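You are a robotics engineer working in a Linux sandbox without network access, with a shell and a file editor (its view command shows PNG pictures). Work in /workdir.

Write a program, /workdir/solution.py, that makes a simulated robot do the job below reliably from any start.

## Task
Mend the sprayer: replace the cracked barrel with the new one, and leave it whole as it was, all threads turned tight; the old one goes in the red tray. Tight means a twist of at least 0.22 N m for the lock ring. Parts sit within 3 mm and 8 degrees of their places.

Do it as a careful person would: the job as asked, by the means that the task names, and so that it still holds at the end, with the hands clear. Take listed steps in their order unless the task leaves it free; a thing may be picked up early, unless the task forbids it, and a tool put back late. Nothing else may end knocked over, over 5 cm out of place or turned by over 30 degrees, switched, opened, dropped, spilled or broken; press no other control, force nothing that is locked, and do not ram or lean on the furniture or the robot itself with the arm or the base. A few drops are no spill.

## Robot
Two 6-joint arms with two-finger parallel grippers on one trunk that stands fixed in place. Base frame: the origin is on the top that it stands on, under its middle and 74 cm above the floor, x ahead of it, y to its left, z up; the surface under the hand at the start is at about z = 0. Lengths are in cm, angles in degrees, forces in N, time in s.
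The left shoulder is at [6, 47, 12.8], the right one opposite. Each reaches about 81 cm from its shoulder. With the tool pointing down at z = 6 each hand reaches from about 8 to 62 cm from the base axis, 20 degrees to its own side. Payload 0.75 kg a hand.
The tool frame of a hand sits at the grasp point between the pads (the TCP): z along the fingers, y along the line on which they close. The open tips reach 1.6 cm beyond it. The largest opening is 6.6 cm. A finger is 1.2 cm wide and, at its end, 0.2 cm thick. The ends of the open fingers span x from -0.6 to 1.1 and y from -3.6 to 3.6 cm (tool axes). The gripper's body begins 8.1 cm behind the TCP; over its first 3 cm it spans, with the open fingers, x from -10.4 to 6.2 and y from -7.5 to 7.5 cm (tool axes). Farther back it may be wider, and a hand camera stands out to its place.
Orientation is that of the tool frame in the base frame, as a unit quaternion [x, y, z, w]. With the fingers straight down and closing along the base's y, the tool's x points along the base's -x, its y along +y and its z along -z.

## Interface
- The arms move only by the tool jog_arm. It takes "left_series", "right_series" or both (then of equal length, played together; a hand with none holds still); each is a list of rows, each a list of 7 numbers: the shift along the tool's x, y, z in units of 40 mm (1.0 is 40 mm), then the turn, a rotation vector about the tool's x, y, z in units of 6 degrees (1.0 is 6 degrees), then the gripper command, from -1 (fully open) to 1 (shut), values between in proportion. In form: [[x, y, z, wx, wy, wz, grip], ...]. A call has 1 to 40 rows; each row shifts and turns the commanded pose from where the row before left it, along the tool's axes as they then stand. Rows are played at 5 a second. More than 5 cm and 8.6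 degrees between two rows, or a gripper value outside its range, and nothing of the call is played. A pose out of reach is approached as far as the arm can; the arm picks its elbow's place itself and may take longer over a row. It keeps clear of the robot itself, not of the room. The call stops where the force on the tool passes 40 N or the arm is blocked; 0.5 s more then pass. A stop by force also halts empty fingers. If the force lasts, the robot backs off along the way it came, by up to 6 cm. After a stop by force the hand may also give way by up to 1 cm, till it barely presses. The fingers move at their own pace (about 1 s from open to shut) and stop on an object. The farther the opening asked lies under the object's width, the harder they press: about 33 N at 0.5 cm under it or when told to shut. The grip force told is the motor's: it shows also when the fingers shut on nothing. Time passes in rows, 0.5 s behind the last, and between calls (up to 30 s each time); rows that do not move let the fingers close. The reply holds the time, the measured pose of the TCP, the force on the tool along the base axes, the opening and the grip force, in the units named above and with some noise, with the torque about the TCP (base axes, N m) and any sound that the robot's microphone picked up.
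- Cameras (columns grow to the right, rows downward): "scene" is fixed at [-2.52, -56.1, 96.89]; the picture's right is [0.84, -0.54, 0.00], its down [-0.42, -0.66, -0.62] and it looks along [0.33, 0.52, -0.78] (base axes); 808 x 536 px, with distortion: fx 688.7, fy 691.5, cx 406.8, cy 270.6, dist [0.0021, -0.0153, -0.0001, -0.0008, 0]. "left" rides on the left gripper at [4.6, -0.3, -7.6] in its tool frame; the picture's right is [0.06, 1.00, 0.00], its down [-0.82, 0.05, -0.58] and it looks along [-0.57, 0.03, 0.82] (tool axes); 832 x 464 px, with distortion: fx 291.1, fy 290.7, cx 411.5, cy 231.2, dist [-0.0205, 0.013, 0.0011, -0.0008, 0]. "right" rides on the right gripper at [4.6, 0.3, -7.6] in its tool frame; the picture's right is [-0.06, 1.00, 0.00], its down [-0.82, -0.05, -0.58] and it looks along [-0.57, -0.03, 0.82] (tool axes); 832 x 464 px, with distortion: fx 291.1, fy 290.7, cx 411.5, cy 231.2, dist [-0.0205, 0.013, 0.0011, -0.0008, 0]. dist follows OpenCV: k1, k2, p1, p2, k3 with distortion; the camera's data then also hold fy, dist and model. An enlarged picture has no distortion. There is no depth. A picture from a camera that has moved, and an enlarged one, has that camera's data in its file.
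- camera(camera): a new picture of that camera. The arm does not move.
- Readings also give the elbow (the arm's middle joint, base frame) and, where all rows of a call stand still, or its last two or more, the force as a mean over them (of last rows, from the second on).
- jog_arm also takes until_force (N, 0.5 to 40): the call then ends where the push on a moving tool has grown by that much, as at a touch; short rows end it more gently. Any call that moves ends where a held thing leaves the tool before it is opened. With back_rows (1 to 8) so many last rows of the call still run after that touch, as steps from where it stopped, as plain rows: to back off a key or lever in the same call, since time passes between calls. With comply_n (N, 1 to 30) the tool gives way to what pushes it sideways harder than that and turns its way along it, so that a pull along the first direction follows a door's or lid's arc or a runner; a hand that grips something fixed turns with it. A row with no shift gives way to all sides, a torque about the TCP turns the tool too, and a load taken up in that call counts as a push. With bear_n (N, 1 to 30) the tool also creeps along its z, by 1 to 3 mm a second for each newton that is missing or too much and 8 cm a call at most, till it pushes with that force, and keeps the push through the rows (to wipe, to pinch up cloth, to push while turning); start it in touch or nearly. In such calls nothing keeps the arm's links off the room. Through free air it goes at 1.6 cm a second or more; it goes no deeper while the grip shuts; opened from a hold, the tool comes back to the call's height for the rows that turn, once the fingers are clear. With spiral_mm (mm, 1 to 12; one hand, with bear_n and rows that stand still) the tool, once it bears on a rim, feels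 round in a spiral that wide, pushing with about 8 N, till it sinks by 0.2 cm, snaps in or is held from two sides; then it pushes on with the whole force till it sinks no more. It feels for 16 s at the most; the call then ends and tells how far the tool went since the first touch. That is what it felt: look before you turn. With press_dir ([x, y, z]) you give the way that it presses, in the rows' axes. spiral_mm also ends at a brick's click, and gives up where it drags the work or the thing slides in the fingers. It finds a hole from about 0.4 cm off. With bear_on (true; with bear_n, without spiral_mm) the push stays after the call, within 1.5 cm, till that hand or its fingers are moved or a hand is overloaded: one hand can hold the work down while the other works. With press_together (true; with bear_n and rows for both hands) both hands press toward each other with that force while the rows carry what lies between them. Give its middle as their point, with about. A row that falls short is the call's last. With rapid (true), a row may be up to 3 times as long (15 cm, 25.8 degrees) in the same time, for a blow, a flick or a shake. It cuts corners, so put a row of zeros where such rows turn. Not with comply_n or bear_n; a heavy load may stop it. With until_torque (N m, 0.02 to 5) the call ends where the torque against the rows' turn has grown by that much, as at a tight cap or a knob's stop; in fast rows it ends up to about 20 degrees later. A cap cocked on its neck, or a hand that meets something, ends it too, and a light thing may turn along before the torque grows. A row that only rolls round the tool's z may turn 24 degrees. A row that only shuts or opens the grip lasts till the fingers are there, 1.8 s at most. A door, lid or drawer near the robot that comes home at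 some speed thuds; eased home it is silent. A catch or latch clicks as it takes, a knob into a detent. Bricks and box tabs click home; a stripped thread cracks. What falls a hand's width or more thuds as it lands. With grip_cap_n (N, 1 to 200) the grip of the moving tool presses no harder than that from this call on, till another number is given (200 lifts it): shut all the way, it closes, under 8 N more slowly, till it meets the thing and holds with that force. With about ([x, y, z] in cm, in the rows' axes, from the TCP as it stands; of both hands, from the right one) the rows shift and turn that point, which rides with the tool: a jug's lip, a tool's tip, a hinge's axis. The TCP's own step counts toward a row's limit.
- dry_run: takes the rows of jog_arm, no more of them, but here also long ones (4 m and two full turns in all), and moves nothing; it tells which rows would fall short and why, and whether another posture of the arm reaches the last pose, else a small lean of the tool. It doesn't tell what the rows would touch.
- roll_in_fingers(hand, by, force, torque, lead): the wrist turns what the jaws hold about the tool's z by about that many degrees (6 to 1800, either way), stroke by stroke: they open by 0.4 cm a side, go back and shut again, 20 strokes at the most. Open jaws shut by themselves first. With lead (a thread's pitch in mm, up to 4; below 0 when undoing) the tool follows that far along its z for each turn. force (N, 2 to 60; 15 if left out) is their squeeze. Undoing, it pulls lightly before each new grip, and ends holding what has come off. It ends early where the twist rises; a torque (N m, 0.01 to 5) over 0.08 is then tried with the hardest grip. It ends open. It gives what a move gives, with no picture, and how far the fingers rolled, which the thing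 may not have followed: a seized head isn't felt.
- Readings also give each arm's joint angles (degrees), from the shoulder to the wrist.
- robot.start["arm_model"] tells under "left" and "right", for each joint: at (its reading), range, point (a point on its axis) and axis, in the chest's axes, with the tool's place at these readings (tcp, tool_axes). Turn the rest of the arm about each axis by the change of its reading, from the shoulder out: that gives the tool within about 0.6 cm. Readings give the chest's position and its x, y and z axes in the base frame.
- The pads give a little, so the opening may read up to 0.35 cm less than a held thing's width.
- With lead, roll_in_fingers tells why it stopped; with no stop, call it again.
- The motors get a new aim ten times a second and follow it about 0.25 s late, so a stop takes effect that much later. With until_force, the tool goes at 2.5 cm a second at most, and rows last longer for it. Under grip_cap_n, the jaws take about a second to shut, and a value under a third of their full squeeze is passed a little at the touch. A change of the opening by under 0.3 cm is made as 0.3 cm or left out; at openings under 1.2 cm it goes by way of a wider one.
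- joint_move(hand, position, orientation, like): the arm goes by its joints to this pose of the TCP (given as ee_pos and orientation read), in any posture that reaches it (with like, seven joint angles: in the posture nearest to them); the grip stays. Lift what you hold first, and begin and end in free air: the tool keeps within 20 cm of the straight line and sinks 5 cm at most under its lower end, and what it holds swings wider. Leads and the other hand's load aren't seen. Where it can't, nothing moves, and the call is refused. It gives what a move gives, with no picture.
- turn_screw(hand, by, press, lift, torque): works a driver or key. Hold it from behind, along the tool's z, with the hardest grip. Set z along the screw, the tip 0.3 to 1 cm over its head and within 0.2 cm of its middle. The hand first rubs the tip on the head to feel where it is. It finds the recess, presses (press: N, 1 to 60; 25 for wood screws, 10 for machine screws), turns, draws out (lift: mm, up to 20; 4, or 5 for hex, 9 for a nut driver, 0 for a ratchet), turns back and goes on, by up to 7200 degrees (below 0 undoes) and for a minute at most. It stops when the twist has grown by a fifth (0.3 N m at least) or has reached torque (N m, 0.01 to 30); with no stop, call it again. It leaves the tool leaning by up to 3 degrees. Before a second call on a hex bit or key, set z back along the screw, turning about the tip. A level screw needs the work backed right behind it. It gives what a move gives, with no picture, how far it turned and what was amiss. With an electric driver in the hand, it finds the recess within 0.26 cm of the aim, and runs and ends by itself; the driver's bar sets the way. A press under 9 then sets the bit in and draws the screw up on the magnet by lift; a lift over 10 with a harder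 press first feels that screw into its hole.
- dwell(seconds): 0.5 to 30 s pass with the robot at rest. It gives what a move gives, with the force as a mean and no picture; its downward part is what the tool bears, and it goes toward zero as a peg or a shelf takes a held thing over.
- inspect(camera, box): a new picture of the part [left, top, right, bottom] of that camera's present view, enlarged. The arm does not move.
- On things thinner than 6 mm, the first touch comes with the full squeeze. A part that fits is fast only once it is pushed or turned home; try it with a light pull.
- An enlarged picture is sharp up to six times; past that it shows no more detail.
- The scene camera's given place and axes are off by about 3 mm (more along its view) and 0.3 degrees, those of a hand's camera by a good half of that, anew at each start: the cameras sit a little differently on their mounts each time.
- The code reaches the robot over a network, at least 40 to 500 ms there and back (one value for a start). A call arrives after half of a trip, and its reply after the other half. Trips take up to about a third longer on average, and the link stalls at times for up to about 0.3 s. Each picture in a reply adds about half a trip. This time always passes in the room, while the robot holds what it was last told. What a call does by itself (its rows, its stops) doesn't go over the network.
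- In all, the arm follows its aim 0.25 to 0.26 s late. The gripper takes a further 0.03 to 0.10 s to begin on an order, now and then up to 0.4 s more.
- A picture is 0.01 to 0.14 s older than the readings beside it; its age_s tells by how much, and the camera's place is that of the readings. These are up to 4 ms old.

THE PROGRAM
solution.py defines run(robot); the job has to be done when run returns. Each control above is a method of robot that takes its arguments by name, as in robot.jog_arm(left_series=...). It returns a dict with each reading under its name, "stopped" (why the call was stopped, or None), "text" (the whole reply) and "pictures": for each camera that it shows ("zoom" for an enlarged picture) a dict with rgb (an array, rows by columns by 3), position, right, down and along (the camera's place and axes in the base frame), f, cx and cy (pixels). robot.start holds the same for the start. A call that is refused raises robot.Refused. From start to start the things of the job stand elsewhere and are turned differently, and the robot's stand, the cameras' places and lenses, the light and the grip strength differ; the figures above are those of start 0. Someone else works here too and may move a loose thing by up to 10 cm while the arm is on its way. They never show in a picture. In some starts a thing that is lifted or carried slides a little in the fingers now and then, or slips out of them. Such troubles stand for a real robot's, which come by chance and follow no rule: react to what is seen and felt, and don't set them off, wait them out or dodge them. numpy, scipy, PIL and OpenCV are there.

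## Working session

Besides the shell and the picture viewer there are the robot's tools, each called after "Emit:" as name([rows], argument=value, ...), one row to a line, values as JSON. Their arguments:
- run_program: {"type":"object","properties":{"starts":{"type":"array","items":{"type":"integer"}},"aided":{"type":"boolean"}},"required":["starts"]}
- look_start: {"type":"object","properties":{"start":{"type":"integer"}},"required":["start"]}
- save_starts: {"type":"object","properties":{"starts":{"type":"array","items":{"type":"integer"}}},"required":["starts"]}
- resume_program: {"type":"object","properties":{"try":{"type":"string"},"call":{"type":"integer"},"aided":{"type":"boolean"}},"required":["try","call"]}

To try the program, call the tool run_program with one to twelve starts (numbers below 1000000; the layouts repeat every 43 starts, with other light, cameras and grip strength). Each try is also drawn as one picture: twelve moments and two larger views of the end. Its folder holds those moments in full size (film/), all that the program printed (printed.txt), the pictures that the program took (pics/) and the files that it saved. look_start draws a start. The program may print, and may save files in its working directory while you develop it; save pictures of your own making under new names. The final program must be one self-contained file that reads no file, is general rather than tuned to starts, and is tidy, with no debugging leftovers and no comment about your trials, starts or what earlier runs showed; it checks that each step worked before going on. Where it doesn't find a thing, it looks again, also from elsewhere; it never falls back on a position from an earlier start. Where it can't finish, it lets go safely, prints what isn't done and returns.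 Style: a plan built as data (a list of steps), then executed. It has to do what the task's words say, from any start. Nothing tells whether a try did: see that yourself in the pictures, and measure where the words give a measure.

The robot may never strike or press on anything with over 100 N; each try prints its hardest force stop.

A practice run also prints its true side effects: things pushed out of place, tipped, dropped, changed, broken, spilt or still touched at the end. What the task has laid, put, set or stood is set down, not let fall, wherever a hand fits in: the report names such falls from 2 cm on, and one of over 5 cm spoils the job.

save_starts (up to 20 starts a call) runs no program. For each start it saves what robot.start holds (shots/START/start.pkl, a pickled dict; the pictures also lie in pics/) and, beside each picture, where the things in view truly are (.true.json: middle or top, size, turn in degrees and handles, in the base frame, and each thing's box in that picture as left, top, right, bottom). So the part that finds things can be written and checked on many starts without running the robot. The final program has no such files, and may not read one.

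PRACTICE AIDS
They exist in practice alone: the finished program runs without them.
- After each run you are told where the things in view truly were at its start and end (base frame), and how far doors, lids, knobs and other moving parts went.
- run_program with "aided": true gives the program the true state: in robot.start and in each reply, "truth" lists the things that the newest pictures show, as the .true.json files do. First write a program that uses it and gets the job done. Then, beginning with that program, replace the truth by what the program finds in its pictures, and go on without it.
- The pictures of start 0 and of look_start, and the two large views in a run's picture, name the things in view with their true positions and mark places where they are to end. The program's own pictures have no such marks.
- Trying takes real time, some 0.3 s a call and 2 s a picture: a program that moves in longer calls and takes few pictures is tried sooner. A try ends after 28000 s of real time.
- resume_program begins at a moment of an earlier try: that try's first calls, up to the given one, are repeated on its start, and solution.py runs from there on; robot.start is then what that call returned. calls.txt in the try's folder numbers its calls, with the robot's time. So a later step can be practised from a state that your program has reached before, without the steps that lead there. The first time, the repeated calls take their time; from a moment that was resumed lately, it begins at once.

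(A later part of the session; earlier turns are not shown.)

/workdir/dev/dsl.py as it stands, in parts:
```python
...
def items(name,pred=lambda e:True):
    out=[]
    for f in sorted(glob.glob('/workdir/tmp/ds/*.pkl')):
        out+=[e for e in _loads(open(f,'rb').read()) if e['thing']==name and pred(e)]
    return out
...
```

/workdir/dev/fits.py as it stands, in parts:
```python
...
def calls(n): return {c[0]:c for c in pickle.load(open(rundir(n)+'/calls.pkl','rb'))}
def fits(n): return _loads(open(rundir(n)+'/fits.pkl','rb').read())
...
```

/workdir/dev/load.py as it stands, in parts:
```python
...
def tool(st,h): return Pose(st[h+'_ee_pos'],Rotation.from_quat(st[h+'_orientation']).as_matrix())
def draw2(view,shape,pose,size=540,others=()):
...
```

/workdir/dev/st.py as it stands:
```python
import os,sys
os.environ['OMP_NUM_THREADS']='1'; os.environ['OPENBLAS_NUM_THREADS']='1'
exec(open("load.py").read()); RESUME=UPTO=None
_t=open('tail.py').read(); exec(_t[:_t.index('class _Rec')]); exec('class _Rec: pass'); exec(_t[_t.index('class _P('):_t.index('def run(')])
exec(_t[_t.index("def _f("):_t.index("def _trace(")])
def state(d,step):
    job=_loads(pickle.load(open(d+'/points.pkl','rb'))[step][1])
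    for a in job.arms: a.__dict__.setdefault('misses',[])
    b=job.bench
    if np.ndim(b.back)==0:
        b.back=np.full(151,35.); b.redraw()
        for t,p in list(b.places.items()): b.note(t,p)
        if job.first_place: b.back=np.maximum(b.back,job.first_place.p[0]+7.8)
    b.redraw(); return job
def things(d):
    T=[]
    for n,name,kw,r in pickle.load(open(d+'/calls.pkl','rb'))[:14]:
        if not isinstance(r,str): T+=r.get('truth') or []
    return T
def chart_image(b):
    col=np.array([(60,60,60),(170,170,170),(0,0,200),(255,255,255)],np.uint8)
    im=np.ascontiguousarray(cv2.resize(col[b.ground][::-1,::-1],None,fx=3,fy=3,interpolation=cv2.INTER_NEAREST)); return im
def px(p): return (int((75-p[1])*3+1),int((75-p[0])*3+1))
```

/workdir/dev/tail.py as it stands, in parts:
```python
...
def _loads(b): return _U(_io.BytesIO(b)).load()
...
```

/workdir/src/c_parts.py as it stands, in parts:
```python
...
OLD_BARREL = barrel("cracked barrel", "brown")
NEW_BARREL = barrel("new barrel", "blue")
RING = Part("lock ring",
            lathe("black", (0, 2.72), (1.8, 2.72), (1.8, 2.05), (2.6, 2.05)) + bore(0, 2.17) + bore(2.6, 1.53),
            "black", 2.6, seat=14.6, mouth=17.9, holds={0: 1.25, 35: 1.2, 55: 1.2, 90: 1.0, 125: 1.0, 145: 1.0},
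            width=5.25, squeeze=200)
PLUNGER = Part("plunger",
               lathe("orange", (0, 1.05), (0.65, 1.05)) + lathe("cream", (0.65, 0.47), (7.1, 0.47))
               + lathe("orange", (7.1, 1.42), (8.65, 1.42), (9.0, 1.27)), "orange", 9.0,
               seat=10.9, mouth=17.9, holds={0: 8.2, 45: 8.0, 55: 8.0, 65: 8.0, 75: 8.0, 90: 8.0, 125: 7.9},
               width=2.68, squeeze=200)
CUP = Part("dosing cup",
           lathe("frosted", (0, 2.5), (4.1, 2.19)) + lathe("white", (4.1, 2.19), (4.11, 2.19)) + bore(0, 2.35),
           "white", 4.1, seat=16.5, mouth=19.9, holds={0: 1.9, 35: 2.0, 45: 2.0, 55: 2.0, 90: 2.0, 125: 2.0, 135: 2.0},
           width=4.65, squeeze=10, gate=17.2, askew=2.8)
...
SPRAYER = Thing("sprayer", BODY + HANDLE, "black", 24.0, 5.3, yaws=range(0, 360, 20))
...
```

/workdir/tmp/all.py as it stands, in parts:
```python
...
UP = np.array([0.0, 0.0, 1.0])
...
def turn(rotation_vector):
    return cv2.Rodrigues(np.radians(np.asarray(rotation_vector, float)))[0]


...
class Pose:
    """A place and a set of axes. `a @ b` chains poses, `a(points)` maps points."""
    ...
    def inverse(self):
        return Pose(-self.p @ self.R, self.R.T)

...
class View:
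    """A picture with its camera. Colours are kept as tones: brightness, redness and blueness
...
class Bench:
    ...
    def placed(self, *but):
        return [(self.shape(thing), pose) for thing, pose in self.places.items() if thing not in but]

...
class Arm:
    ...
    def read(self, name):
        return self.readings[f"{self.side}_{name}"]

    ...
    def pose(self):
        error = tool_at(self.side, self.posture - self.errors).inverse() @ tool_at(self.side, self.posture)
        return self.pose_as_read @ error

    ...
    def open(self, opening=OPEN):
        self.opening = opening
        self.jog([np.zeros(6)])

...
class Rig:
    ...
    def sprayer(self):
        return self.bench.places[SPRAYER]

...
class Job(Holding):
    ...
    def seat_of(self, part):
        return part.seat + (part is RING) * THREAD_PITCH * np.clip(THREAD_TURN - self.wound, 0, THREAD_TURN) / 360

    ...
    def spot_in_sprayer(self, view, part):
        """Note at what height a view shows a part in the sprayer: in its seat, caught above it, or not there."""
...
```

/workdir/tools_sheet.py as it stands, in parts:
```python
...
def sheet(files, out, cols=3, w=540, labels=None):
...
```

```bash
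cd /workdir/dev; python3 - <<'EOF'
exec(open('fits.py').read().split("if __name__")[0])
C=calls('45.236')
for n in (143,144,145,146,147,148):
    c=C[n]; r=c[3]
    print(n,c[1],{k:v for k,v in c[2].items() if 'series' not in k}, r['time'], r['left_ee_pos'], r['left_grip_width'], r['left_contact_force'], 'R', r['right_ee_pos'], r['right_grip_width'], r['right_contact_force'])
    if n in (146,147):
        P=tool(C[n-1][3],'left')
        for row in c[2]['left_series']:
            P=P@Pose(np.array(row[:3])*4,turn(np.array(row[3:6])*6)); print('    ',P.p, '%.0f %.1f'%(P.yaw,P.tilt), row[6])
print(C[147][3]['text'])
EOF
```

```text
Traceback (most recent call last):
  File "<stdin>", line 5, in <module>
KeyError: 'time'
```

View /workdir/runs/045_start236/film.png

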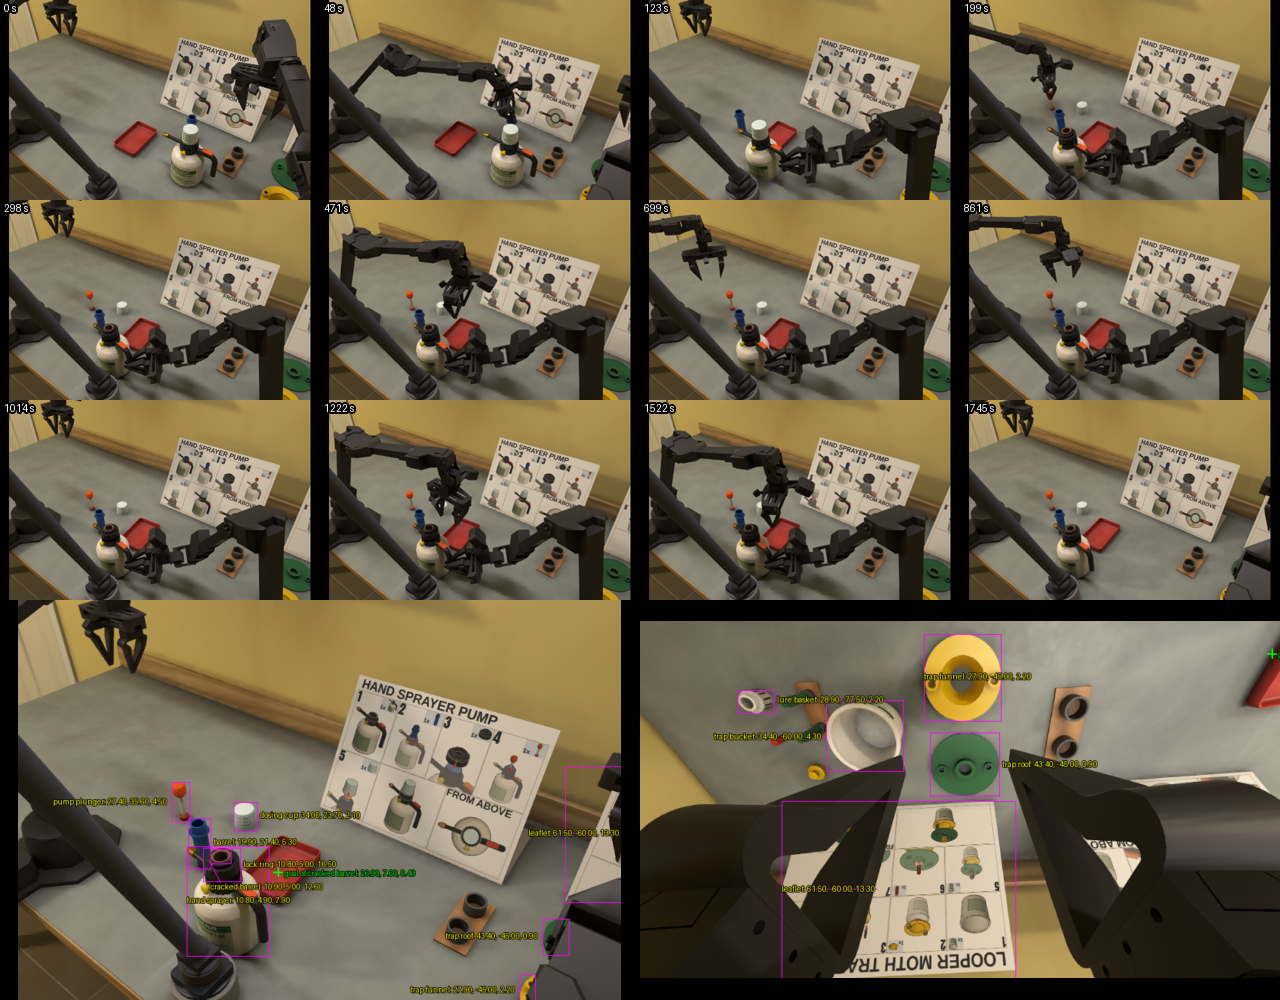

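```bash
cd /workdir/dev; python3 - <<'EOF'
exec(open('fits.py').read().split("if __name__")[0])
C=calls('45.236')
last=None
for n in range(141,150):
    c=C[n]; r=c[3]
    if 'left_ee_pos' not in r: print(n,c[1],[t for t in r.get('truth') or [] if t['name'] in('lock ring','hand sprayer')]); continue
    print(n,c[1],{k:v for k,v in c[2].items() if 'series' not in k}, r['time'], r['left_ee_pos'], r['left_grip_width'], r['left_contact_force'], 'R', r['right_ee_pos'], r['right_grip_width'], r['right_contact_force'])
    if n in (146,147):
        P=tool(last,'left')
        for row in c[2]['left_series']:
            P=P@Pose(np.array(row[:3])*4,turn(np.array(row[3:6])*6)); print('    ',P.p, '%.0f %.1f'%(P.yaw,P.tilt), row[6])
    last=r
print(C[147][3]['text'])
EOF
cat ../src/e_kin.py
```

```text
141 jog_arm {} 263.1 [9.71, 5.32, 16.93] 5.38 [1.1, 4.3, 5.1] R [10.76, -3.3, 9.29] 1.33 [1.3, 0.4, 2.2]
142 jog_arm {} 265.3 [9.64, 5.5, 17.94] 5.38 [0.1, -1.0, -5.5] R [10.76, -3.3, 9.29] 1.33 [-0.3, 0.6, 1.6]
143 camera [{'name': 'hand sprayer', 'centre': [9.1, 5.1, 7.9], 'size': [19.7, 10.6, 15.8], 'yaw': -88.0, 'tilt': 0, 'foot_top_z': [0.0, 15.8]}, {'name': 'lock ring', 'centre': [9.0, 5.4, 17.6], 'size': [5.5, 5.5, 2.6], 'yaw': 40.0, 'tilt': 0, 'foot_top_z': [16.2, 18.9]}]
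144 jog_arm {} 266.4 [9.64, 5.5, 18.24] 5.38 [1.0, -1.8, -5.5] R [10.76, -3.3, 9.29] 1.33 [-0.1, -0.6, 1.8]
145 jog_arm {'bear_n': 4.0, 'press_dir': [-0.01364743867624074, 0.0023140025414853673, -0.9999041918153043]} 269.0 [9.62, 5.49, 20.43] 5.38 [0.9, -2.2, -6.0] R [10.76, -3.3, 9.29] 1.33 [0.6, -0.1, 1.9]
146 jog_arm {} 270.2 [9.57, 5.67, 21.99] 5.38 [-0.2, 3.0, -12.0] R [10.74, -3.3, 9.29] 1.33 [0.3, 0.7, 2.6]
     [ 9.62  5.49 20.84] -117 176.7 1.0
     [ 9.62  5.48 21.65] -117 176.7 1.0
     [ 9.62  5.48 22.05] -117 176.7 1.0
147 jog_arm {} 273.1 [23.97, 13.8, 20.91] 0.0 [-0.2, 0.3, -0.1] R [10.74, -3.19, 9.56] 1.33 [-0.7, 0.2, -2.1]
     [10.5   5.98 21.92] -118 176.5 1.0
     [12.35  6.64 21.76] -120 176.5 1.0
     [14.6   7.59 21.56] -123 176.5 1.0
     [16.78  8.71 21.34] -125 176.6 1.0
     [18.89  9.96 21.11] -128 176.6 1.0
     [20.9  11.35 20.86] -131 176.7 1.0
     [22.81 12.88 20.6 ] -133 176.7 1.0
     [24.61 14.53 20.33] -136 176.7 1.0
     [26.28 16.31 20.04] -139 176.8 1.0
     [27.83 18.19 19.73] -142 176.8 1.0
     [29.22 20.2  19.41] -145 176.9 1.0
     [30.47 22.29 19.06] -147 176.9 1.0
     [31.53 24.47 18.7 ] -150 177.0 1.0
     [32.44 26.73 18.32] -153 177.0 1.0
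     [33.16 29.04 17.92] -156 177.1 1.0
     [33.68 31.41 17.49] -160 177.1 1.0
     [34.   33.8  17.04] -163 177.2 1.0
     [34.12 36.21 16.57] -166 177.2 1.0
     [34.03 38.62 16.07] -169 177.3 1.0
     [33.72 41.   15.54] -173 177.3 1.0
     [33.19 43.34 14.99] -176 177.4 1.0
     [32.44 45.6  14.4 ] -180 177.5 1.0
     [31.5  47.75 13.76] 177 177.5 1.0
     [31.73 47.73 11.31] 177 177.6 1.0
     [31.74 47.7   8.85] 176 177.7 1.0
     [31.58 47.67  6.89] 176 177.8 1.0
     [31.46 47.66  5.91] 176 177.8 1.0
148 jog_arm {} 274.7 [23.97, 13.8, 20.91] 6.59 [-0.6, 0.7, 0.0] R [10.74, -3.19, 9.55] 1.33 [0.4, -0.4, -1.1]
149 jog_arm {} 279.1 [18.66, 24.37, 20.83] 6.59 [3.4, -7.1, 3.8] R [10.75, -3.19, 9.54] 1.33 [0.8, -0.8, -0.6]
time: 273.1
left_ee_pos: [23.97, 13.8, 20.91]
left_orientation: [-0.38, 0.925, 0.009, 0.015]
left_contact_force: [-0.2, 0.3, -0.1]
left_moment: [-0.13, 0.06, 0.0]
left_grip_width: 0.0
left_gripper_force: 20.8
left_joint angles: [62.5, 4.1, 0.0, 88.6, -1.8, 88.1, 107.3]
left_elbow: [9.71, 39.8, 42.31]
right_ee_pos: [10.74, -3.19, 9.56]
right_orientation: [0.68, -0.398, -0.533, -0.31]
right_contact_force: [-0.7, 0.2, -2.1]
right_moment: [0.28, 0.23, 0.05]
right_grip_width: 1.33
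right_gripper_force: 25.8
right_joint angles: [62.0, 17.0, 0.0, 130.7, 111.0, 61.2, -149.0]
right_elbow: [12.81, -34.19, 39.71]
left joints allow a turn about the tool's z of: [280.0, -60.0]
chest position: [-0.0, 0.0, 12.81]
chest axes: [[1.0, 0.0, 0.0], [0.0, 1.0, 0.0], [0.0, 0.0, 1.0]]
stopped in row 8 (left hand): the held thing left the tool; the commanded pose is now the measured one


# ---------------------------------------------------------------- the robot's build

SHOULDERS = {"left": vec(6, 47, 12.8), "right": vec(6, -47, 12.8)}
MIRRORS = {"left": vec(-1, 1, 1, -1, 1, -1), "right": np.ones(6)}
UPPER_ARM, FOREARM, HAND, ELBOW_BEND = 30.59, 30.0, 19.98, 11.25
JOINT_LOW, JOINT_HIGH = vec(-120, -95, 26, -165, 14, -168), vec(120, 64, 165, 165, 120, 168)
JOINT_STEPS = vec(2.5, 2.5, 3, 6, 6, 10)
SHOULDER_ROOM = 12.0  # the robot won't bring a palm much nearer to its shoulder
OPEN = 6.6
CAMERA_PLACE = vec(4.6, 0, -7.6)

# Balls (x, y, z, radius) that cover the gripper, in its tool frame; a finger's y counts from its pad.
FINGER_BALLS = np.array([(0.1, 0.2, 1.1, 0.6), (0, 0.4, -0.2, 0.85), (0, 0.8, -1.8, 1.15),
                         (0, 1.3, -3.7, 1.6), (0, 2.0, -6.2, 2.2)])
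PALM_BALLS = np.array([(4.4, 0, -8.8, 1.9), (-8.0, 0, -10.4, 3.0), (-4.5, 0, -11.5, 2.4), (0, 0, -14.0, 3.6),
                       (0, 0, -18.0, 3.6)] + [(0, y, -10.4, 3.2) for y in (-4.8, 0, 4.8)])
# What a finger and its mount hide from the hand's camera.
FINGER_HULLS = [np.array([(0.7, 0, 1.6), (-0.6, 0, 1.6), (0.7, 0.2, 1.6), (1.45, 3.0, -3.6),
                          (-2.0, 0.5, -6.5), (-2.0, 3.0, -6.5)]),
                np.array([(1.85, 1.8, -3.8), (1.85, 6.5, -3.8), (-2.0, 1.8, -6.5), (-2.0, 7.0, -6.5)])]
# The edge of a finger as that camera sees it.
FINGER_EDGE = np.array([(1.18, 2.06, -1.0), (0.88, 0.05, 1.6), (-0.1, 0, 1.6), (-0.62, 0, -1.5)])
# The camera post between the arms, and the arms' feet.
TRUNK = [Cone((0, 0, 0), (0, 0, 9.5), 5.3, 4.2, "black"), Cone((0, 0, 8), (-16.5, 0, 56.5), 3.0, 3.0, "black"),
         Cone((-15.5, 0, 56), (-12.5, 0, 73), 4.0, 8.0, "black")]
for _foot in SHOULDERS.values():
    TRUNK += [Cone(_foot * (1, 1, 0), _foot * (1, 1, 0.7), 11.5, 5.0, "black"),
              Block(_foot * (1, 1, 0) - (21, 5.5, 0), _foot * (1, 1, 0) + (0, 5.5, 4.5), "black")]


def mount_error(view, opening):
    """How far a hand's camera sits off its given place, by where the dark fingers show in its view
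    (taken in the tool's axes). None if they don't stand out."""
    along = np.tile(np.diff(FINGER_EDGE, axis=0), (8, 1))
    shares = np.linspace(0.12, 0.88, 8).repeat(3)[:, None]
    points = np.tile(FINGER_EDGE[:-1], (8, 1)) + shares * along + (0, opening / 2, 0)
    points, along = np.vstack([points, points * (1, -1, 1)]), np.vstack([along, along * (-1, 1, -1)])
    normals = unit(view.project(points + 0.01 * along) - view.project(points))[:, ::-1] * (-1, 1)
    error = np.zeros(3)
    for step, count, gap in ((0.15, 6, 3.0), (0.05, 3, 1.5), (0.015, 3, 1.0)):
        trials = error + step * np.array(list(itertools.product(range(-count, count + 1), repeat=3)))
        pixels = view.project(points - trials[:, None])
        steps = (view.sample(pixels + gap * normals) - view.sample(pixels - gap * normals))[..., 0]
        scores = np.sqrt(steps.clip(0)).mean(axis=1)
        error = trials[scores.argmax()]
    return error if scores.max() > 0.33 else None


def about(axis, angles):
    """Rotations about y (axis 1) or z (axis 2), one for each angle."""
    i, j = (axis + 1) % 3, (axis + 2) % 3
    R = np.tile(np.eye(3), (len(angles), 1, 1))
    R[:, i, i] = R[:, j, j] = np.cos(np.radians(angles))
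    R[:, j, i] = np.sin(np.radians(angles))
    R[:, i, j] = -R[:, j, i]
    return R


def links(side, postures):
    """Top of the upper arm, elbow, wrist, TCP and tool axes for rows of six joint angles."""
    q = np.atleast_2d(postures).T
    swung = about(2, q[0])
    top = SHOULDERS[side] + UPPER_ARM * (swung @ about(1, q[1]))[:, :, 2]
    elbow = SHOULDERS[side] + UPPER_ARM * (swung @ about(1, q[1] + ELBOW_BEND))[:, :, 2]
    forearm = swung @ about(1, q[1] + q[2])
    wrist = elbow + FOREARM * forearm[:, :, 2]
    axes = forearm @ about(2, q[3]) @ about(1, q[4]) @ about(2, q[5])
    return top, elbow, wrist, wrist + HAND * axes[:, :, 2], axes


def tool_at(side, posture):
    tcp, axes = links(side, posture)[3:]
    return Pose(tcp[0], axes[0])


def posture_for(side, tool):
    """Joint angles that reach a pose, or None. The wrist is always bent the same way,
    so that it never has to pass its dead point."""
    wrist = tool.p - HAND * tool.axis - SHOULDERS[side]
    cosine = (wrist @ wrist - UPPER_ARM ** 2 - FOREARM ** 2) / (2 * UPPER_ARM * FOREARM)
    if abs(cosine) > 1:
        return None
    bend = np.arccos(cosine)
    lean = (np.arctan2(length(wrist[:2]), wrist[2])
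            - np.arctan2(FOREARM * np.sin(bend), UPPER_ARM + FOREARM * np.cos(bend)))
    arm = vec(bearing(wrist), np.degrees(lean) - ELBOW_BEND, np.degrees(bend) + ELBOW_BEND)
    M = (spin(arm[0]) @ turn([0, arm[1] + arm[2], 0])).T @ tool.R
    hand = vec(bearing(M[:, 2]), np.degrees(np.arccos(np.clip(M[2, 2], -1, 1))), bearing(M[2] * (-1, 1, 0)))
    posture = np.r_[arm, hand]
    return posture if (posture > JOINT_LOW).all() and (posture < JOINT_HIGH).all() else None


def postures_for(side, tools):
    """The postures through a row of poses, or None if the arm can't go smoothly through them all."""
    postures = []
    for tool in tools:
        posture = posture_for(side, tool)
        if posture is None or postures and np.abs(posture - postures[-1]).max() > 50:
            return None
        postures.append(posture)
    return np.array(postures)


def strain(side, postures):
    """How near each posture comes to the joints' limits and brings the palm to the shoulder, and how twisted it is."""
    margins = np.minimum(postures - JOINT_LOW, JOINT_HIGH - postures)
    tcp, axes = links(side, postures)[3:]
    palm = tcp[:, None] + PALM_BALLS[1:, :3] @ axes.transpose(0, 2, 1)
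    room = (np.linalg.norm(palm - SHOULDERS[side], axis=2) - PALM_BALLS[1:, 3]).min(axis=1)
    return ((15 - margins).clip(0).sum(axis=1) / 10 + 2 * (SHOULDER_ROOM - room).clip(0)
            + np.abs(postures[:, 3:6:2]).sum(axis=1) / 300)


def lifted(side, posture, height, drawn_in):
    """A posture with the hand at least so high, and drawn toward the shoulder as far as that takes."""
    tool = tool_at(side, posture)
    inward = unit((SHOULDERS[side] - tool.p) * (1, 1, 0))
    for distance in range(drawn_in, 32, 2):
        found = posture_for(side, tool.raised(max(0, height - tool.p[2])).shifted(distance * inward))
        if found is not None:
            return found
    return posture


def along_corners(corners):
    """Postures on the straight lines from each corner to the next, about 2 cm of the tool's way apart."""
    return np.vstack([np.linspace(a, b, int(np.abs((b - a) / JOINT_STEPS).max()) + 2)
                      for a, b in zip(corners, corners[1:])])


def arm_balls(side, postures, opening, load=()):
    """Balls that cover the arm in each posture: the fingers first, then the load, then the rest."""
    top, elbow, wrist, tcp, axes = links(side, postures)
    finger = FINGER_BALLS + (0, opening / 2, 0, 0)
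    local = np.vstack([finger, finger * (1, -1, 1, 1), np.reshape(load, (-1, 4)), PALM_BALLS])
    hand = tcp[:, None] + local[:, :3] @ axes.transpose(0, 2, 1)
    shares = np.linspace(0, 1, 7)[None, :, None]
    forearm = wrist[:, None] + shares * (elbow - wrist)[:, None]
    upper = top[:, None] + shares * (SHOULDERS[side] - top)[:, None]
    centres = np.concatenate([hand, forearm, upper], axis=1)
    radii = np.r_[local[:, 3], 3.6, 4.4, 4.4, 3.8, 3.8, 4.4, 5.4, 4.6, [3.6] * 6]
    return np.concatenate([centres, np.broadcast_to(radii[:, None], centres.shape[:2] + (1,))], axis=2)
```

```bash
cd /workdir; grep -H " spot " runs/0{31,35,36,37,38,39,40,41,42,43,44,45}_*/trace.txt | python3 -c "
import sys,re
rows=[]
for l in sys.stdin:
    m=re.search(r'runs/(\S+)/trace.txt:\s*(\d+).* spot (.*?) (None|[\d.]+) (q.*;) ?(TRUE.*)?',l)
    if not m: continue
    qs=[float(x) for x in re.findall(r'q([\d.]+)',m[5])]
    rows.append((m[3],m[4],max(qs),m[1],m[2],m[6]))
for r in sorted(rows):
    if r[1]=='None' or r[2]<0.8: print(r)
print(len(rows))
"
```

```text
('cracked barrel', 'None', 0.37, '043_start222', '157', None)
('cracked barrel', 'None', 0.41, '044_start222', '160', 'TRUE [27.9, 21.4, 2.7] y-93 t75')
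('dosing cup', 'None', 0.45, '041_start178', '316', 'TRUE [31.3, -0.6, 2.3] y53 t95')
('dosing cup', 'None', 0.46, '042_start178', '316', 'TRUE [31.3, -0.6, 2.3] y53 t95')
('dosing cup', 'None', 0.48, '041_start178', '339', 'TRUE [31.3, -0.6, 2.3] y53 t95')
('dosing cup', 'None', 0.49, '042_start178', '339', 'TRUE [31.3, -0.6, 2.3] y53 t95')
313grep: runs/039_*/trace.txt: No such file or directory
grep: runs/040_*/trace.txt: No such file or directory
```

```bash
cd /workdir/dev; cat > r47.py <<'EOF'
exec(open('st.py').read())
import time,glob,re
def calls(d): return {c[0]:c for c in pickle.load(open(d+'/calls.pkl','rb'))}
def picture(C,k):
    p=dict(list(C[k][3]['pictures'].values())[0]); p['rgb']=cv2.imdecode(p['rgb'],1); return p
def view_of(C,f):
    v=View(picture(C,f['n'])); v.pose=f['cam']; b=cv2.imdecode(f['blocked'],0).astype(np.float32); b[b==255]=1e3; v.blocked_at=b; return v
_fo=fit_outline; Q=[]
def fit_outline(*a):
    r=_fo(*a); Q.append(r.quality); return r
for d in sorted(sum((glob.glob('/workdir/runs/%s_*'%r) for r in sys.argv[1:]),[])):
    try: F=_loads(open(d+'/fits.pkl','rb').read())
    except Exception as e: print(d,e); continue
    C=calls(d); T=open(d+'/trace.txt').read(); out=[]
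    for step,part in ((5,CUP),(6,PLUNGER),(7,RING)):
        m=re.search(r'STEP %d .*?(\d+) +[\d.]+ +locate sprayer'%step,T,re.S)
        if not m: continue
        n=int(m[1]); job=state(d,step); f=max((f for f in F if f['n']==n),key=lambda f:f['fit'].merit)
        job.bench.places[SPRAYER]=f['fit'].pose; job.bench.places.pop(part,None); Q.clear()
        job.spot_in_sprayer(view_of(C,f),part); out.append('%s %s q%.2f'%(part.name,job.bench.fitted.get(part),max(Q)))
    print(d[-12:],' | '.join(out),flush=True)
EOF
(python3 r47.py 035 036 > ../tmp/o1.txt &) ; python3 r47.py 037 045 > ../tmp/o2.txt; sleep 5; cat ../tmp/o1.txt ../tmp/o2.txt
```

```text
/035_start27 dosing cup None q0.55 | plunger 10.9 q0.83 | lock ring None q0.63
/035_start55 dosing cup None q0.56 | plunger 10.113892864504106 q0.92 | lock ring None q0.63
/035_start58 dosing cup None q0.56 | plunger 10.131806884564051 q0.86 | lock ring None q0.59
/035_start59 dosing cup None q0.47 | plunger 10.9 q0.89 | lock ring None q0.60
/035_start63 dosing cup None q0.61 | plunger 10.145207025891787 q0.89 | lock ring None q0.57
/035_start64 dosing cup None q0.51 | plunger 10.163172742351255 q0.90 | lock ring None q0.64
/035_start66 dosing cup None q0.61 | plunger 10.16404236144706 q0.88 | lock ring None q0.59
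/035_start67 dosing cup None q0.45 | plunger 10.09528192156017 q0.88 | lock ring None q0.63
/035_start68 dosing cup None q0.51 | plunger 10.07552548567563 q0.85 | lock ring None q0.49
/035_start69 dosing cup None q0.56 | plunger 10.083602083908263 q0.91 | lock ring None q0.68
/035_start70 dosing cup None q0.53 | plunger 10.197729990621127 q0.85 | lock ring None q0.59
/035_start73 dosing cup None q0.54 | plunger 10.094906044214127 q0.88 | lock ring None q0.59
036_start106 dosing cup None q0.54 | plunger 10.06037287160098 q0.88 | lock ring None q0.66
036_start107 dosing cup None q0.60 | plunger 10.1666708459717 q0.90 | lock ring None q0.67
036_start108 dosing cup None q0.48 | plunger 10.275038354193846 q0.84 | lock ring None q0.63
036_start109 dosing cup None q0.49 | plunger 10.9 q0.85 | lock ring None q0.65
036_start110 dosing cup None q0.43 | plunger 10.10822045698136 q0.86 | lock ring None q0.64
036_start111 dosing cup None q0.47 | plunger 10.107026596775224 q0.88 | lock ring None q0.63
036_start112 dosing cup None q0.49 | plunger 10.11052454507889 q0.91 | lock ring None q0.62
036_start113 dosing cup None q0.53 | plunger 10.9 q0.92 | lock ring None q0.48
036_start114 dosing cup None q0.60 | plunger 10.18996811480174 q0.85 | lock ring None q0.62
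036_start115 dosing cup None q0.50 | plunger 10.198244712341403 q0.92 | lock ring None q0.60
037_start109 dosing cup None q0.54 | plunger 10.9 q0.86 | lock ring None q0.61
037_start152 dosing cup None q0.56 | plunger 10.9 q0.86 | lock ring None q0.59
037_start160 dosing cup None q0.50 | plunger 10.270398450366764 q0.88 | lock ring None q0.66
037_start174 dosing cup None q0.44 | plunger 10.280996605638578 q0.91 | lock ring None q0.62
037_start176 dosing cup None q0.53 | plunger 10.22702214600569 q0.90 | lock ring None q0.61
037_start177 dosing cup None q0.50 | plunger 10.9 q0.91 | lock ring None q0.66
037_start178 dosing cup None q0.44 | plunger 10.12600890128521 q0.88 | lock ring None q0.62
037_start180 dosing cup None q0.56 | plunger 10.270607235600062 q0.89 | lock ring None q0.63
037_start181 dosing cup None q0.57 | plunger 10.9 q0.90 | lock ring None q0.64
037_start182 dosing cup None q0.55 | plunger 10.162915144795535 q0.92 | lock ring None q0.63
037_start189 dosing cup None q0.51 | plunger 10.9 q0.85 | lock ring None q0.59
037_start191 dosing cup None q0.48 | plunger 10.251181431063134 q0.83 | lock ring None q0.58
045_start227 dosing cup None q0.48 | plunger 10.175387990469426 q0.91 | lock ring None q0.54
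045_start228 dosing cup None q0.51 | plunger 10.9 q0.90 | lock ring None q0.63
045_start229 dosing cup None q0.52 | plunger 10.9 q0.86 | lock ring None q0.59
045_start230 dosing cup None q0.56 | plunger 10.117916384866588 q0.87 | lock ring None q0.67
045_start231 dosing cup None q0.46 | plunger 10.9 q0.91 | lock ring None q0.64
045_start232 dosing cup None q0.59 | plunger 10.17199355623268 q0.89 | lock ring None q0.64
045_start233 dosing cup None q0.52 | plunger 10.9 q0.88 | lock ring None q0.64
045_start234 dosing cup None q0.53 | plunger 10.225649031607956 q0.88 | lock ring None q0.60
045_start235 dosing cup None q0.52 | plunger 10.146502159162182 q0.94 | lock ring None q0.55
045_start236 dosing cup None q0.52 | plunger 10.191115936950101 q0.91
045_start242 dosing cup None q0.62 | plunger 10.187384389346414 q0.85 | lock ring None q0.61
045_start245 dosing cup None q0.47 | plunger 10.109023934492125 q0.83 | lock ring None q0.59
```

```bash
cd /workdir/dev; cat > r48.py <<'EOF'
exec(open('r47.py').read().split("_fo=fit_outline")[0])
_fo=fit_outline; Q=[]
def fit_outline(*a):
    r=_fo(*a); Q.append(r); return r
ims=[];labels=[]
for d in ['/workdir/runs/045_start%d'%s for s in (227,228,229,230)]:
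    F=_loads(open(d+'/fits.pkl','rb').read()); C=calls(d); T=open(d+'/trace.txt').read()
    for step,part in ((5,PLUNGER),(6,PLUNGER),(7,RING)):
        n=int(re.search(r'STEP %d .*?(\d+) +[\d.]+ +locate sprayer'%step,T,re.S)[1]); job=state(d,step); f=max((f for f in F if f['n']==n),key=lambda f:f['fit'].merit)
        job.bench.places[SPRAYER]=f['fit'].pose; job.bench.places.pop(part,None); Q.clear(); v=view_of(C,f)
        job.spot_in_sprayer(v,part); b=max(Q,key=lambda f:f.quality)
        ims.append(draw2(v,part.shape,b.pose,440,job.bench.placed())); labels.append('%s %d q%.2f h%.1f'%(part.name,step,b.quality,b.pose.p[2]))
sheet(ims,'/workdir/tmp/a.png',3,440,labels)
EOF
python3 r48.py
```

```text
(no output)
```

View /workdir/tmp/a.png

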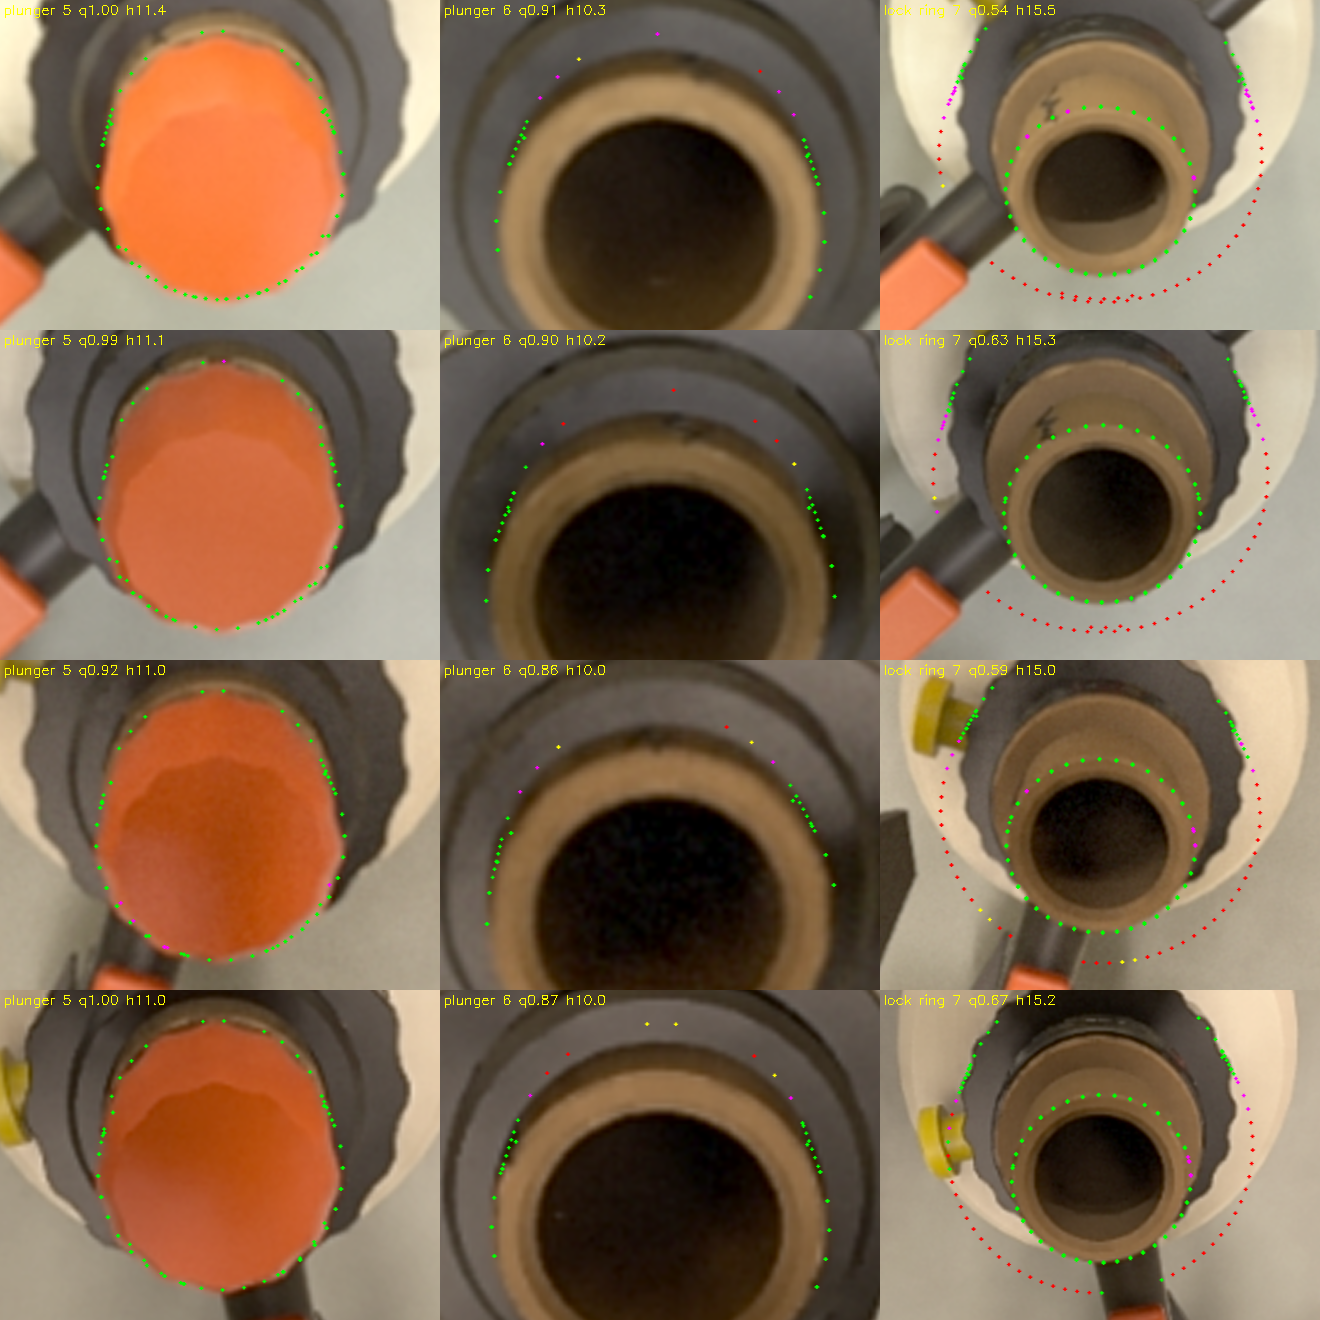

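```bash
cd /workdir/dev; cat > r49.py <<'EOF'
exec(open('r47.py').read().split("_fo=fit_outline")[0])
_fo=fit_outline; Q=[]
def fit_outline(*a):
    r=_fo(*a); Q.append(r); return r
R=[]
for d in sorted(sum((glob.glob('/workdir/runs/%s_*'%r) for r in sys.argv[2:]),[])):
    F=_loads(open(d+'/fits.pkl','rb').read()); C=calls(d); T=open(d+'/trace.txt').read()
    if 'STEP 14' not in T: continue
    cases=[(step,part,pres,int(re.search(r'STEP %d .*?(\d+) +[\d.]+ +locate sprayer'%step,T,re.S)[1])) for step,part,pres in ((4,CUP,1),(5,CUP,0),(5,PLUNGER,1),(6,PLUNGER,0),(6,RING,1),(7,RING,0),(7,OLD_BARREL,1),(10,PLUNGER,0),(10,RING,1))]
    for step,part in ((8,NEW_BARREL),(9,RING),(11,PLUNGER),(12,CUP)):
        n=int(re.findall(r'(\d+) +[\d.]+ +spot %s'%part.name,T[T.index('STEP %d '%step):T.index('STEP %d '%(step+1))])[-1]); cases.append((step+1,part,2,n))
        if step==8: cases.append((9,RING,0,n))
        if step==11: cases.append((12,CUP,0,n))
    for step,part,pres,n in cases:
        job=state(d,step); f=max((f for f in F if f['n']==n and len(f['shape'])>=len(SPRAYER.shape)),key=lambda f:f['fit'].merit)
        job.bench.places[SPRAYER]=f['fit'].pose; job.bench.places.pop(part,None); Q.clear(); v=view_of(C,f)
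        job.spot_in_sprayer(v,part)
        R.append((d[-12:],step,part.name,pres,[(q.quality,q.share,q.support,*(job.sprayer.inverse()(q.pose(part.middle))-part.middle-job.seat_of(part)*UP),q.pose.tilt) for q in Q]))
pickle.dump(R,open('/workdir/tmp/%s.pkl'%sys.argv[1],'wb'))
EOF
(python3 r49.py a 035 036 &) ; python3 r49.py b 037 045; sleep 10; python3 - <<'EOF'
import pickle,numpy as np,collections
np.set_printoptions(precision=2,suppress=True,linewidth=170)
R=pickle.load(open('/workdir/tmp/a.pkl','rb'))+pickle.load(open('/workdir/tmp/b.pkl','rb'))
G=collections.defaultdict(list)
for d,step,name,pres,Q in R:
    Q=np.array(Q); Q=Q[np.hypot(Q[:,3],Q[:,4])<0.8]
    if len(Q): G[name,pres,step].append(Q[np.argmax(Q[:,0]+(0.1*(abs(Q[:,5])<0.6) if pres else 0))])
for k in sorted(G):
    A=np.array(G[k]); print(k,len(A),'q',np.percentile(A[:,0],[0,10,50,90,100]),'s',np.percentile(A[:,1],[0,50,100]),'h',np.percentile(A[:,5],[0,10,50,90,100]))
EOF
```

```text
Traceback (most recent call last):
  File "<stdin>", line 3, in <module>
FileNotFoundError: [Errno 2] No such file or directory: '/workdir/tmp/a.pkl'
```

```bash
cd /workdir/dev; while pgrep -f "r49.py a" >/dev/null && [ ! -f ../tmp/a.pkl ]; do sleep 3; done; sleep 2; cat > r50.py <<'EOF'
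import pickle,numpy as np,collections
np.set_printoptions(precision=2,suppress=True,linewidth=170)
R=pickle.load(open('/workdir/tmp/a.pkl','rb'))+pickle.load(open('/workdir/tmp/b.pkl','rb'))
G=collections.defaultdict(list)
for d,step,name,pres,Q in R:
    Q=np.array(Q); Q=Q[np.hypot(Q[:,3],Q[:,4])<0.8]
    if len(Q): G[name,pres,step].append(Q[np.argmax(Q[:,0]+(0.1*(abs(Q[:,5])<0.6) if pres else 0))])
for k in sorted(G):
    A=np.array(G[k]); print(k,len(A),'q',np.percentile(A[:,0],[0,10,50,90,100]),'s',np.percentile(A[:,1],[0,50,100]),'h',np.percentile(A[:,5],[0,10,50,90,100]))
EOF
python3 r50.py
```

```text
('cracked barrel', 1, 7) 47 q [0.84 0.95 0.99 1.   1.  ] s [0.7  0.74 0.79] h [0.07 0.11 0.17 0.24 0.29]
('dosing cup', 0, 5) 47 q [0.43 0.47 0.52 0.59 0.62] s [0.89 1.   1.  ] h [-0.51 -0.27  0.47  3.46  3.84]
('dosing cup', 0, 12) 47 q [0.41 0.47 0.51 0.57 0.65] s [0.91 1.   1.  ] h [-0.86 -0.62  0.51  3.1   3.6 ]
('dosing cup', 1, 4) 47 q [0.89 0.93 0.95 0.98 0.99] s [1. 1. 1.] h [-0.03 -0.02 -0.    0.03  0.05]
('dosing cup', 2, 13) 47 q [0.91 0.93 0.96 0.98 1.  ] s [1. 1. 1.] h [-0.04 -0.01  0.01  0.04  0.04]
('lock ring', 0, 7) 47 q [0.48 0.58 0.62 0.66 0.68] s [0.57 0.86 0.9 ] h [-0.61 -0.05  0.09  0.22  1.72]
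('lock ring', 0, 9) 47 q [0.49 0.56 0.61 0.66 0.69] s [0.77 0.85 0.92] h [-0.36 -0.13  0.07  0.37  0.85]
('lock ring', 1, 6) 47 q [0.89 0.93 0.97 1.   1.  ] s [0.39 0.45 0.89] h [-0.15 -0.07  0.01  0.16  0.45]
('lock ring', 1, 10) 47 q [0.79 0.85 0.92 0.98 1.  ] s [0.75 0.83 0.89] h [0.06 0.12 0.17 0.28 0.36]
('lock ring', 2, 10) 47 q [0.83 0.91 0.96 0.99 1.  ] s [0.73 0.8  0.87] h [0.01 0.09 0.15 0.22 0.27]
('new barrel', 2, 9) 47 q [0.97 0.98 1.   1.   1.  ] s [0.73 0.76 0.81] h [0.   0.06 0.13 0.18 0.29]
('plunger', 0, 6) 47 q [0.83 0.84 0.88 0.92 0.94] s [0.69 0.74 0.78] h [-0.84 -0.8  -0.71 -0.58 -0.54]
('plunger', 0, 10) 47 q [0.14 0.17 0.23 0.29 0.37] s [0.51 0.71 1.  ] h [-0.54 -0.29  4.62  6.27  7.34]
('plunger', 1, 5) 47 q [0.92 0.96 1.   1.   1.  ] s [0.64 0.71 0.75] h [0.18 0.22 0.35 0.5  0.55]
('plunger', 2, 12) 47 q [0.95 0.98 1.   1.   1.  ] s [0.64 0.71 0.75] h [0.08 0.16 0.26 0.48 0.55]
```

```bash
cd /workdir; awk '/STEP 3/,/STEP 6/' runs/045_start236/trace.txt | cut -c1-220 | grep -v settle; grep -h "work place" runs/0{35,36,37,45}_*/trace.txt | awk '{print $5,$6,$7,$8,$9}' | sed 's/[<\[]//g' | awk '{x=$1;y=$2; print sqrt(x*x+y*y)}' | sort -n | head
```

```text
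 52   99.4  === STEP 3 slide the sprayer there and steady it real 139 s
 52   99.4  hold_sprayer
 53  102.4   travel L <[29. 47. 33.] y180 t180.0> off [-0.34  0.13 -0.1 ] 1.3 q [  1. -22.  92.  -1. 109.   1.]
 54  102.4   work place <[10.  5.  0.] y-88 t0.0> back 45.0 45.0
 54  102.4   take_handle aside 30 pitch 15 r 1.1
 55  108.3    travel R <[ 26.77 -31.65  11.18] y-58 t105.0> off [0.13 0.17 0.11] 0.7 q [  -1.   14.  129.   54.   96. -150.]
 56  108.3    locate sprayer m0.83 q0.83 s0.72 [ 22.95 -16.79   8.19] y-89.1 t0.5 TRUE [22.5, -16.4, 7.9] y-88 t0
 56  108.3    errors R [ 0.11  0.11 -0.12 -3.26 -0.16  0.71]
 59  113.5    shut R [200] None [ 23.09 -25.57   9.37] w1.40 F[-1.3 -2.   3.6] tw0.07 q6 -152.6
 59  113.5   slide <[10.  5.  0.] y-88 t0.0>
 66  127.6   travel L <[ 9.06 17.03 27.  ] y96 t180.0> off [0.15 0.03 0.14] 0.4 q [-84. -10.  93.   0.  97.   0.]
 66  127.6   stand_afresh
 67  128.9    open R [5.00] None [ 9.92 -3.92  8.79] w4.99 F[-1.7 -4.6  2.5] tw-0.04 q6 -148.7
 68  128.9    locate sprayer m0.96 q0.97 s1.00 [9.45 5.07 7.93] y-88.0 t0.4 TRUE [9.4, 5.3, 7.9] y-88 t0
 68  128.9    errors L [ 0.16 -0.17 -0.3  -2.41 -0.85 -2.31]
 69  130.8    shut R [200] None [ 9.93 -3.91  8.74] w1.36 F[-1.8 -2.8  3.5] tw-0.08 q6 -148.7
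 69  130.8  PRINT done: slide the sprayer there and steady it
 69  130.8  === STEP 4 take off the dosing cup real 183 s
 69  130.8  remove dosing cup
 69  130.8   look_for dosing cup
 69  130.8   grip_in_sprayer dosing cup
 69  130.8    hold_sprayer
 70  132.4    travel L <[ 9.43  4.95 24.5 ] y107 t180.0> off [ 0.06  0.02 -0.21] 0.4 q [-85.  13.  70.   0.  97. -12.]
 71  132.4    locate sprayer m0.87 q0.87 s0.92 [9.25 4.73 7.71] y-91.1 t0.6 TRUE [9.4, 5.1, 7.9] y-91 t0
 73  134.3    locate sprayer m0.89 q0.89 s0.92 [9.26 4.69 7.7 ] y-91.2 t0.5 TRUE [9.4, 5.1, 7.9] y-91 t0
 76  139.3    shut L [10] None [ 9.34  4.61 18.8 ] w4.68 F[0.  4.6 2.2] tw-0.02 q6 -9.6
 76  139.3   lift_out dosing cup
 76  139.3    eases_to 20.00 0.10
 78  144.5     bear L [4.00 3.38] 4.00 [ 9.31  4.38 23.03] w4.68 F[-0.7 11.2 -5.6] tw-0.03 q6 -9.4
 79  145.9   park L
 80  150.5    travel L <[34.13 22.93  6.7 ] y150 t180.0> off [-0.42 -0.45 -0.61] 1.3 q [-41.  11. 109.  -1.  61. -10.]
 81  150.5    hold q0.90 s0.65 /1 foot [ 0.21 -0.02  2.5 ] axis [ -0.43  -0.26 -57.3 ] mid [33.52 22.55  5.65] TRUE [33.4, 23.2, 5.7] y-45 t1 h 3.60
 81  150.5    set_down L <[34. 23.  0.] y-30 t0.0>
 84  157.2     bear L [3.00 3.50] 1.12 [34.4  22.98  2.48] w4.68 F[-0.7  0.4  5.8] tw0.09 q6 -10.4
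 85  160.2     bear L [3.00 2.56] 0.01 [34.4  22.98  2.47] w4.68 F[-0.5  0.   6.7] tw0.10 q6 -10.4
 86  161.2     open L [6.60] None [34.4  23.    2.41] w6.59 F[ 1.3 -1.2  4.4] tw-0.01 q6 -9.8
 88  163.4     locate dosing cup m0.89 q0.89 s1.00 [34.21 23.08  2.03] y-29.9 t0.6 TRUE [34.0, 23.7, 2.1] y-45 t0
 88  163.4  PRINT done: take off the dosing cup
 88  163.4  === STEP 5 take out the plunger real 251 s
 88  163.4  remove plunger
 88  163.4   look_for plunger
 88  163.4   grip_in_sprayer plunger
 88  163.4    hold_sprayer
 89  167.0    travel L <[ 9.29  4.56 23.8 ] y104 t179.5> off [-0.15 -0.09 -0.23] 1.3 q [-86.  14.  70.   1.  97. -10.]
 90  167.0    locate sprayer m0.91 q0.91 s0.90 [9.25 4.76 7.74] y-91.1 t0.4 TRUE [9.4, 5.1, 7.9] y-91 t0
 92  168.6    locate sprayer m0.86 q0.86 s0.90 [9.25 4.78 7.76] y-91.1 t0.4 TRUE [9.4, 5.1, 7.9] y-91 t0
 95  173.0    shut L [200] None [ 9.27  4.8  19.62] w2.69 F[  0.6 -10.2   2. ] tw0.01 q6 -10.0
 95  173.0   lift_out plunger
 95  173.0    eases_to 18.00 0.10
 97  178.8     bear L [4.00 4.00] 4.70 [ 9.18  4.82 25.05] w2.69 F[ 0.1  7.  -6.6] tw-0.02 q6 -9.8
 98  182.0     bear L [4.00 2.65] 3.30 [ 8.97  4.88 28.35] w2.69 F[-0.5 11.9 -8. ] tw0.04 q6 -9.6
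 99  183.2   park L
100  188.4    travel L <[28.13 34.92 13.  ] y150 t180.0> off [-0.03 -0.4  -0.54] 1.2 q [-29. -15. 127.  -1.  70.   2.]
101  188.4    hold q1.00 s0.71 /1 foot [-0.04 -0.04  9.03] axis [ -0.23   0.2  -57.3 ] mid [28.05 34.44  7.93] TRUE [27.6, 35.0, 8.1] y-45 t2 h 3.35
101  188.4    set_down L <[28. 35.  0.] y-30 t0.0>
104  194.8     bear L [3.00 3.50] 1.26 [27.92 35.11  8.86] w2.69 F[-0.3  0.   4.6] tw0.01 q6 1.1
105  197.8     bear L [3.00 2.45] 0.00 [27.93 35.11  8.86] w2.69 F[-1.2  0.9  6.3] tw0.06 q6 1.1
106  199.0     open L [5.68] None [27.92 35.25  8.79] w5.69 F[1.6 0.5 5.6] tw0.07 q6 0.3
108  201.2     locate plunger m0.98 q1.00 s1.00 [27.84 35.12  4.16] y-29.7 t0.5 TRUE [27.4, 35.6, 4.5] y-44 t0
108  201.2  PRINT done: take out the plunger
108  201.2  === STEP 6 unscrew the lock ring real 310 s
11.1803
11.1803
11.1803
11.1803
11.1803
11.1803
12.3693
12.3693
12.3693
12.3693
```

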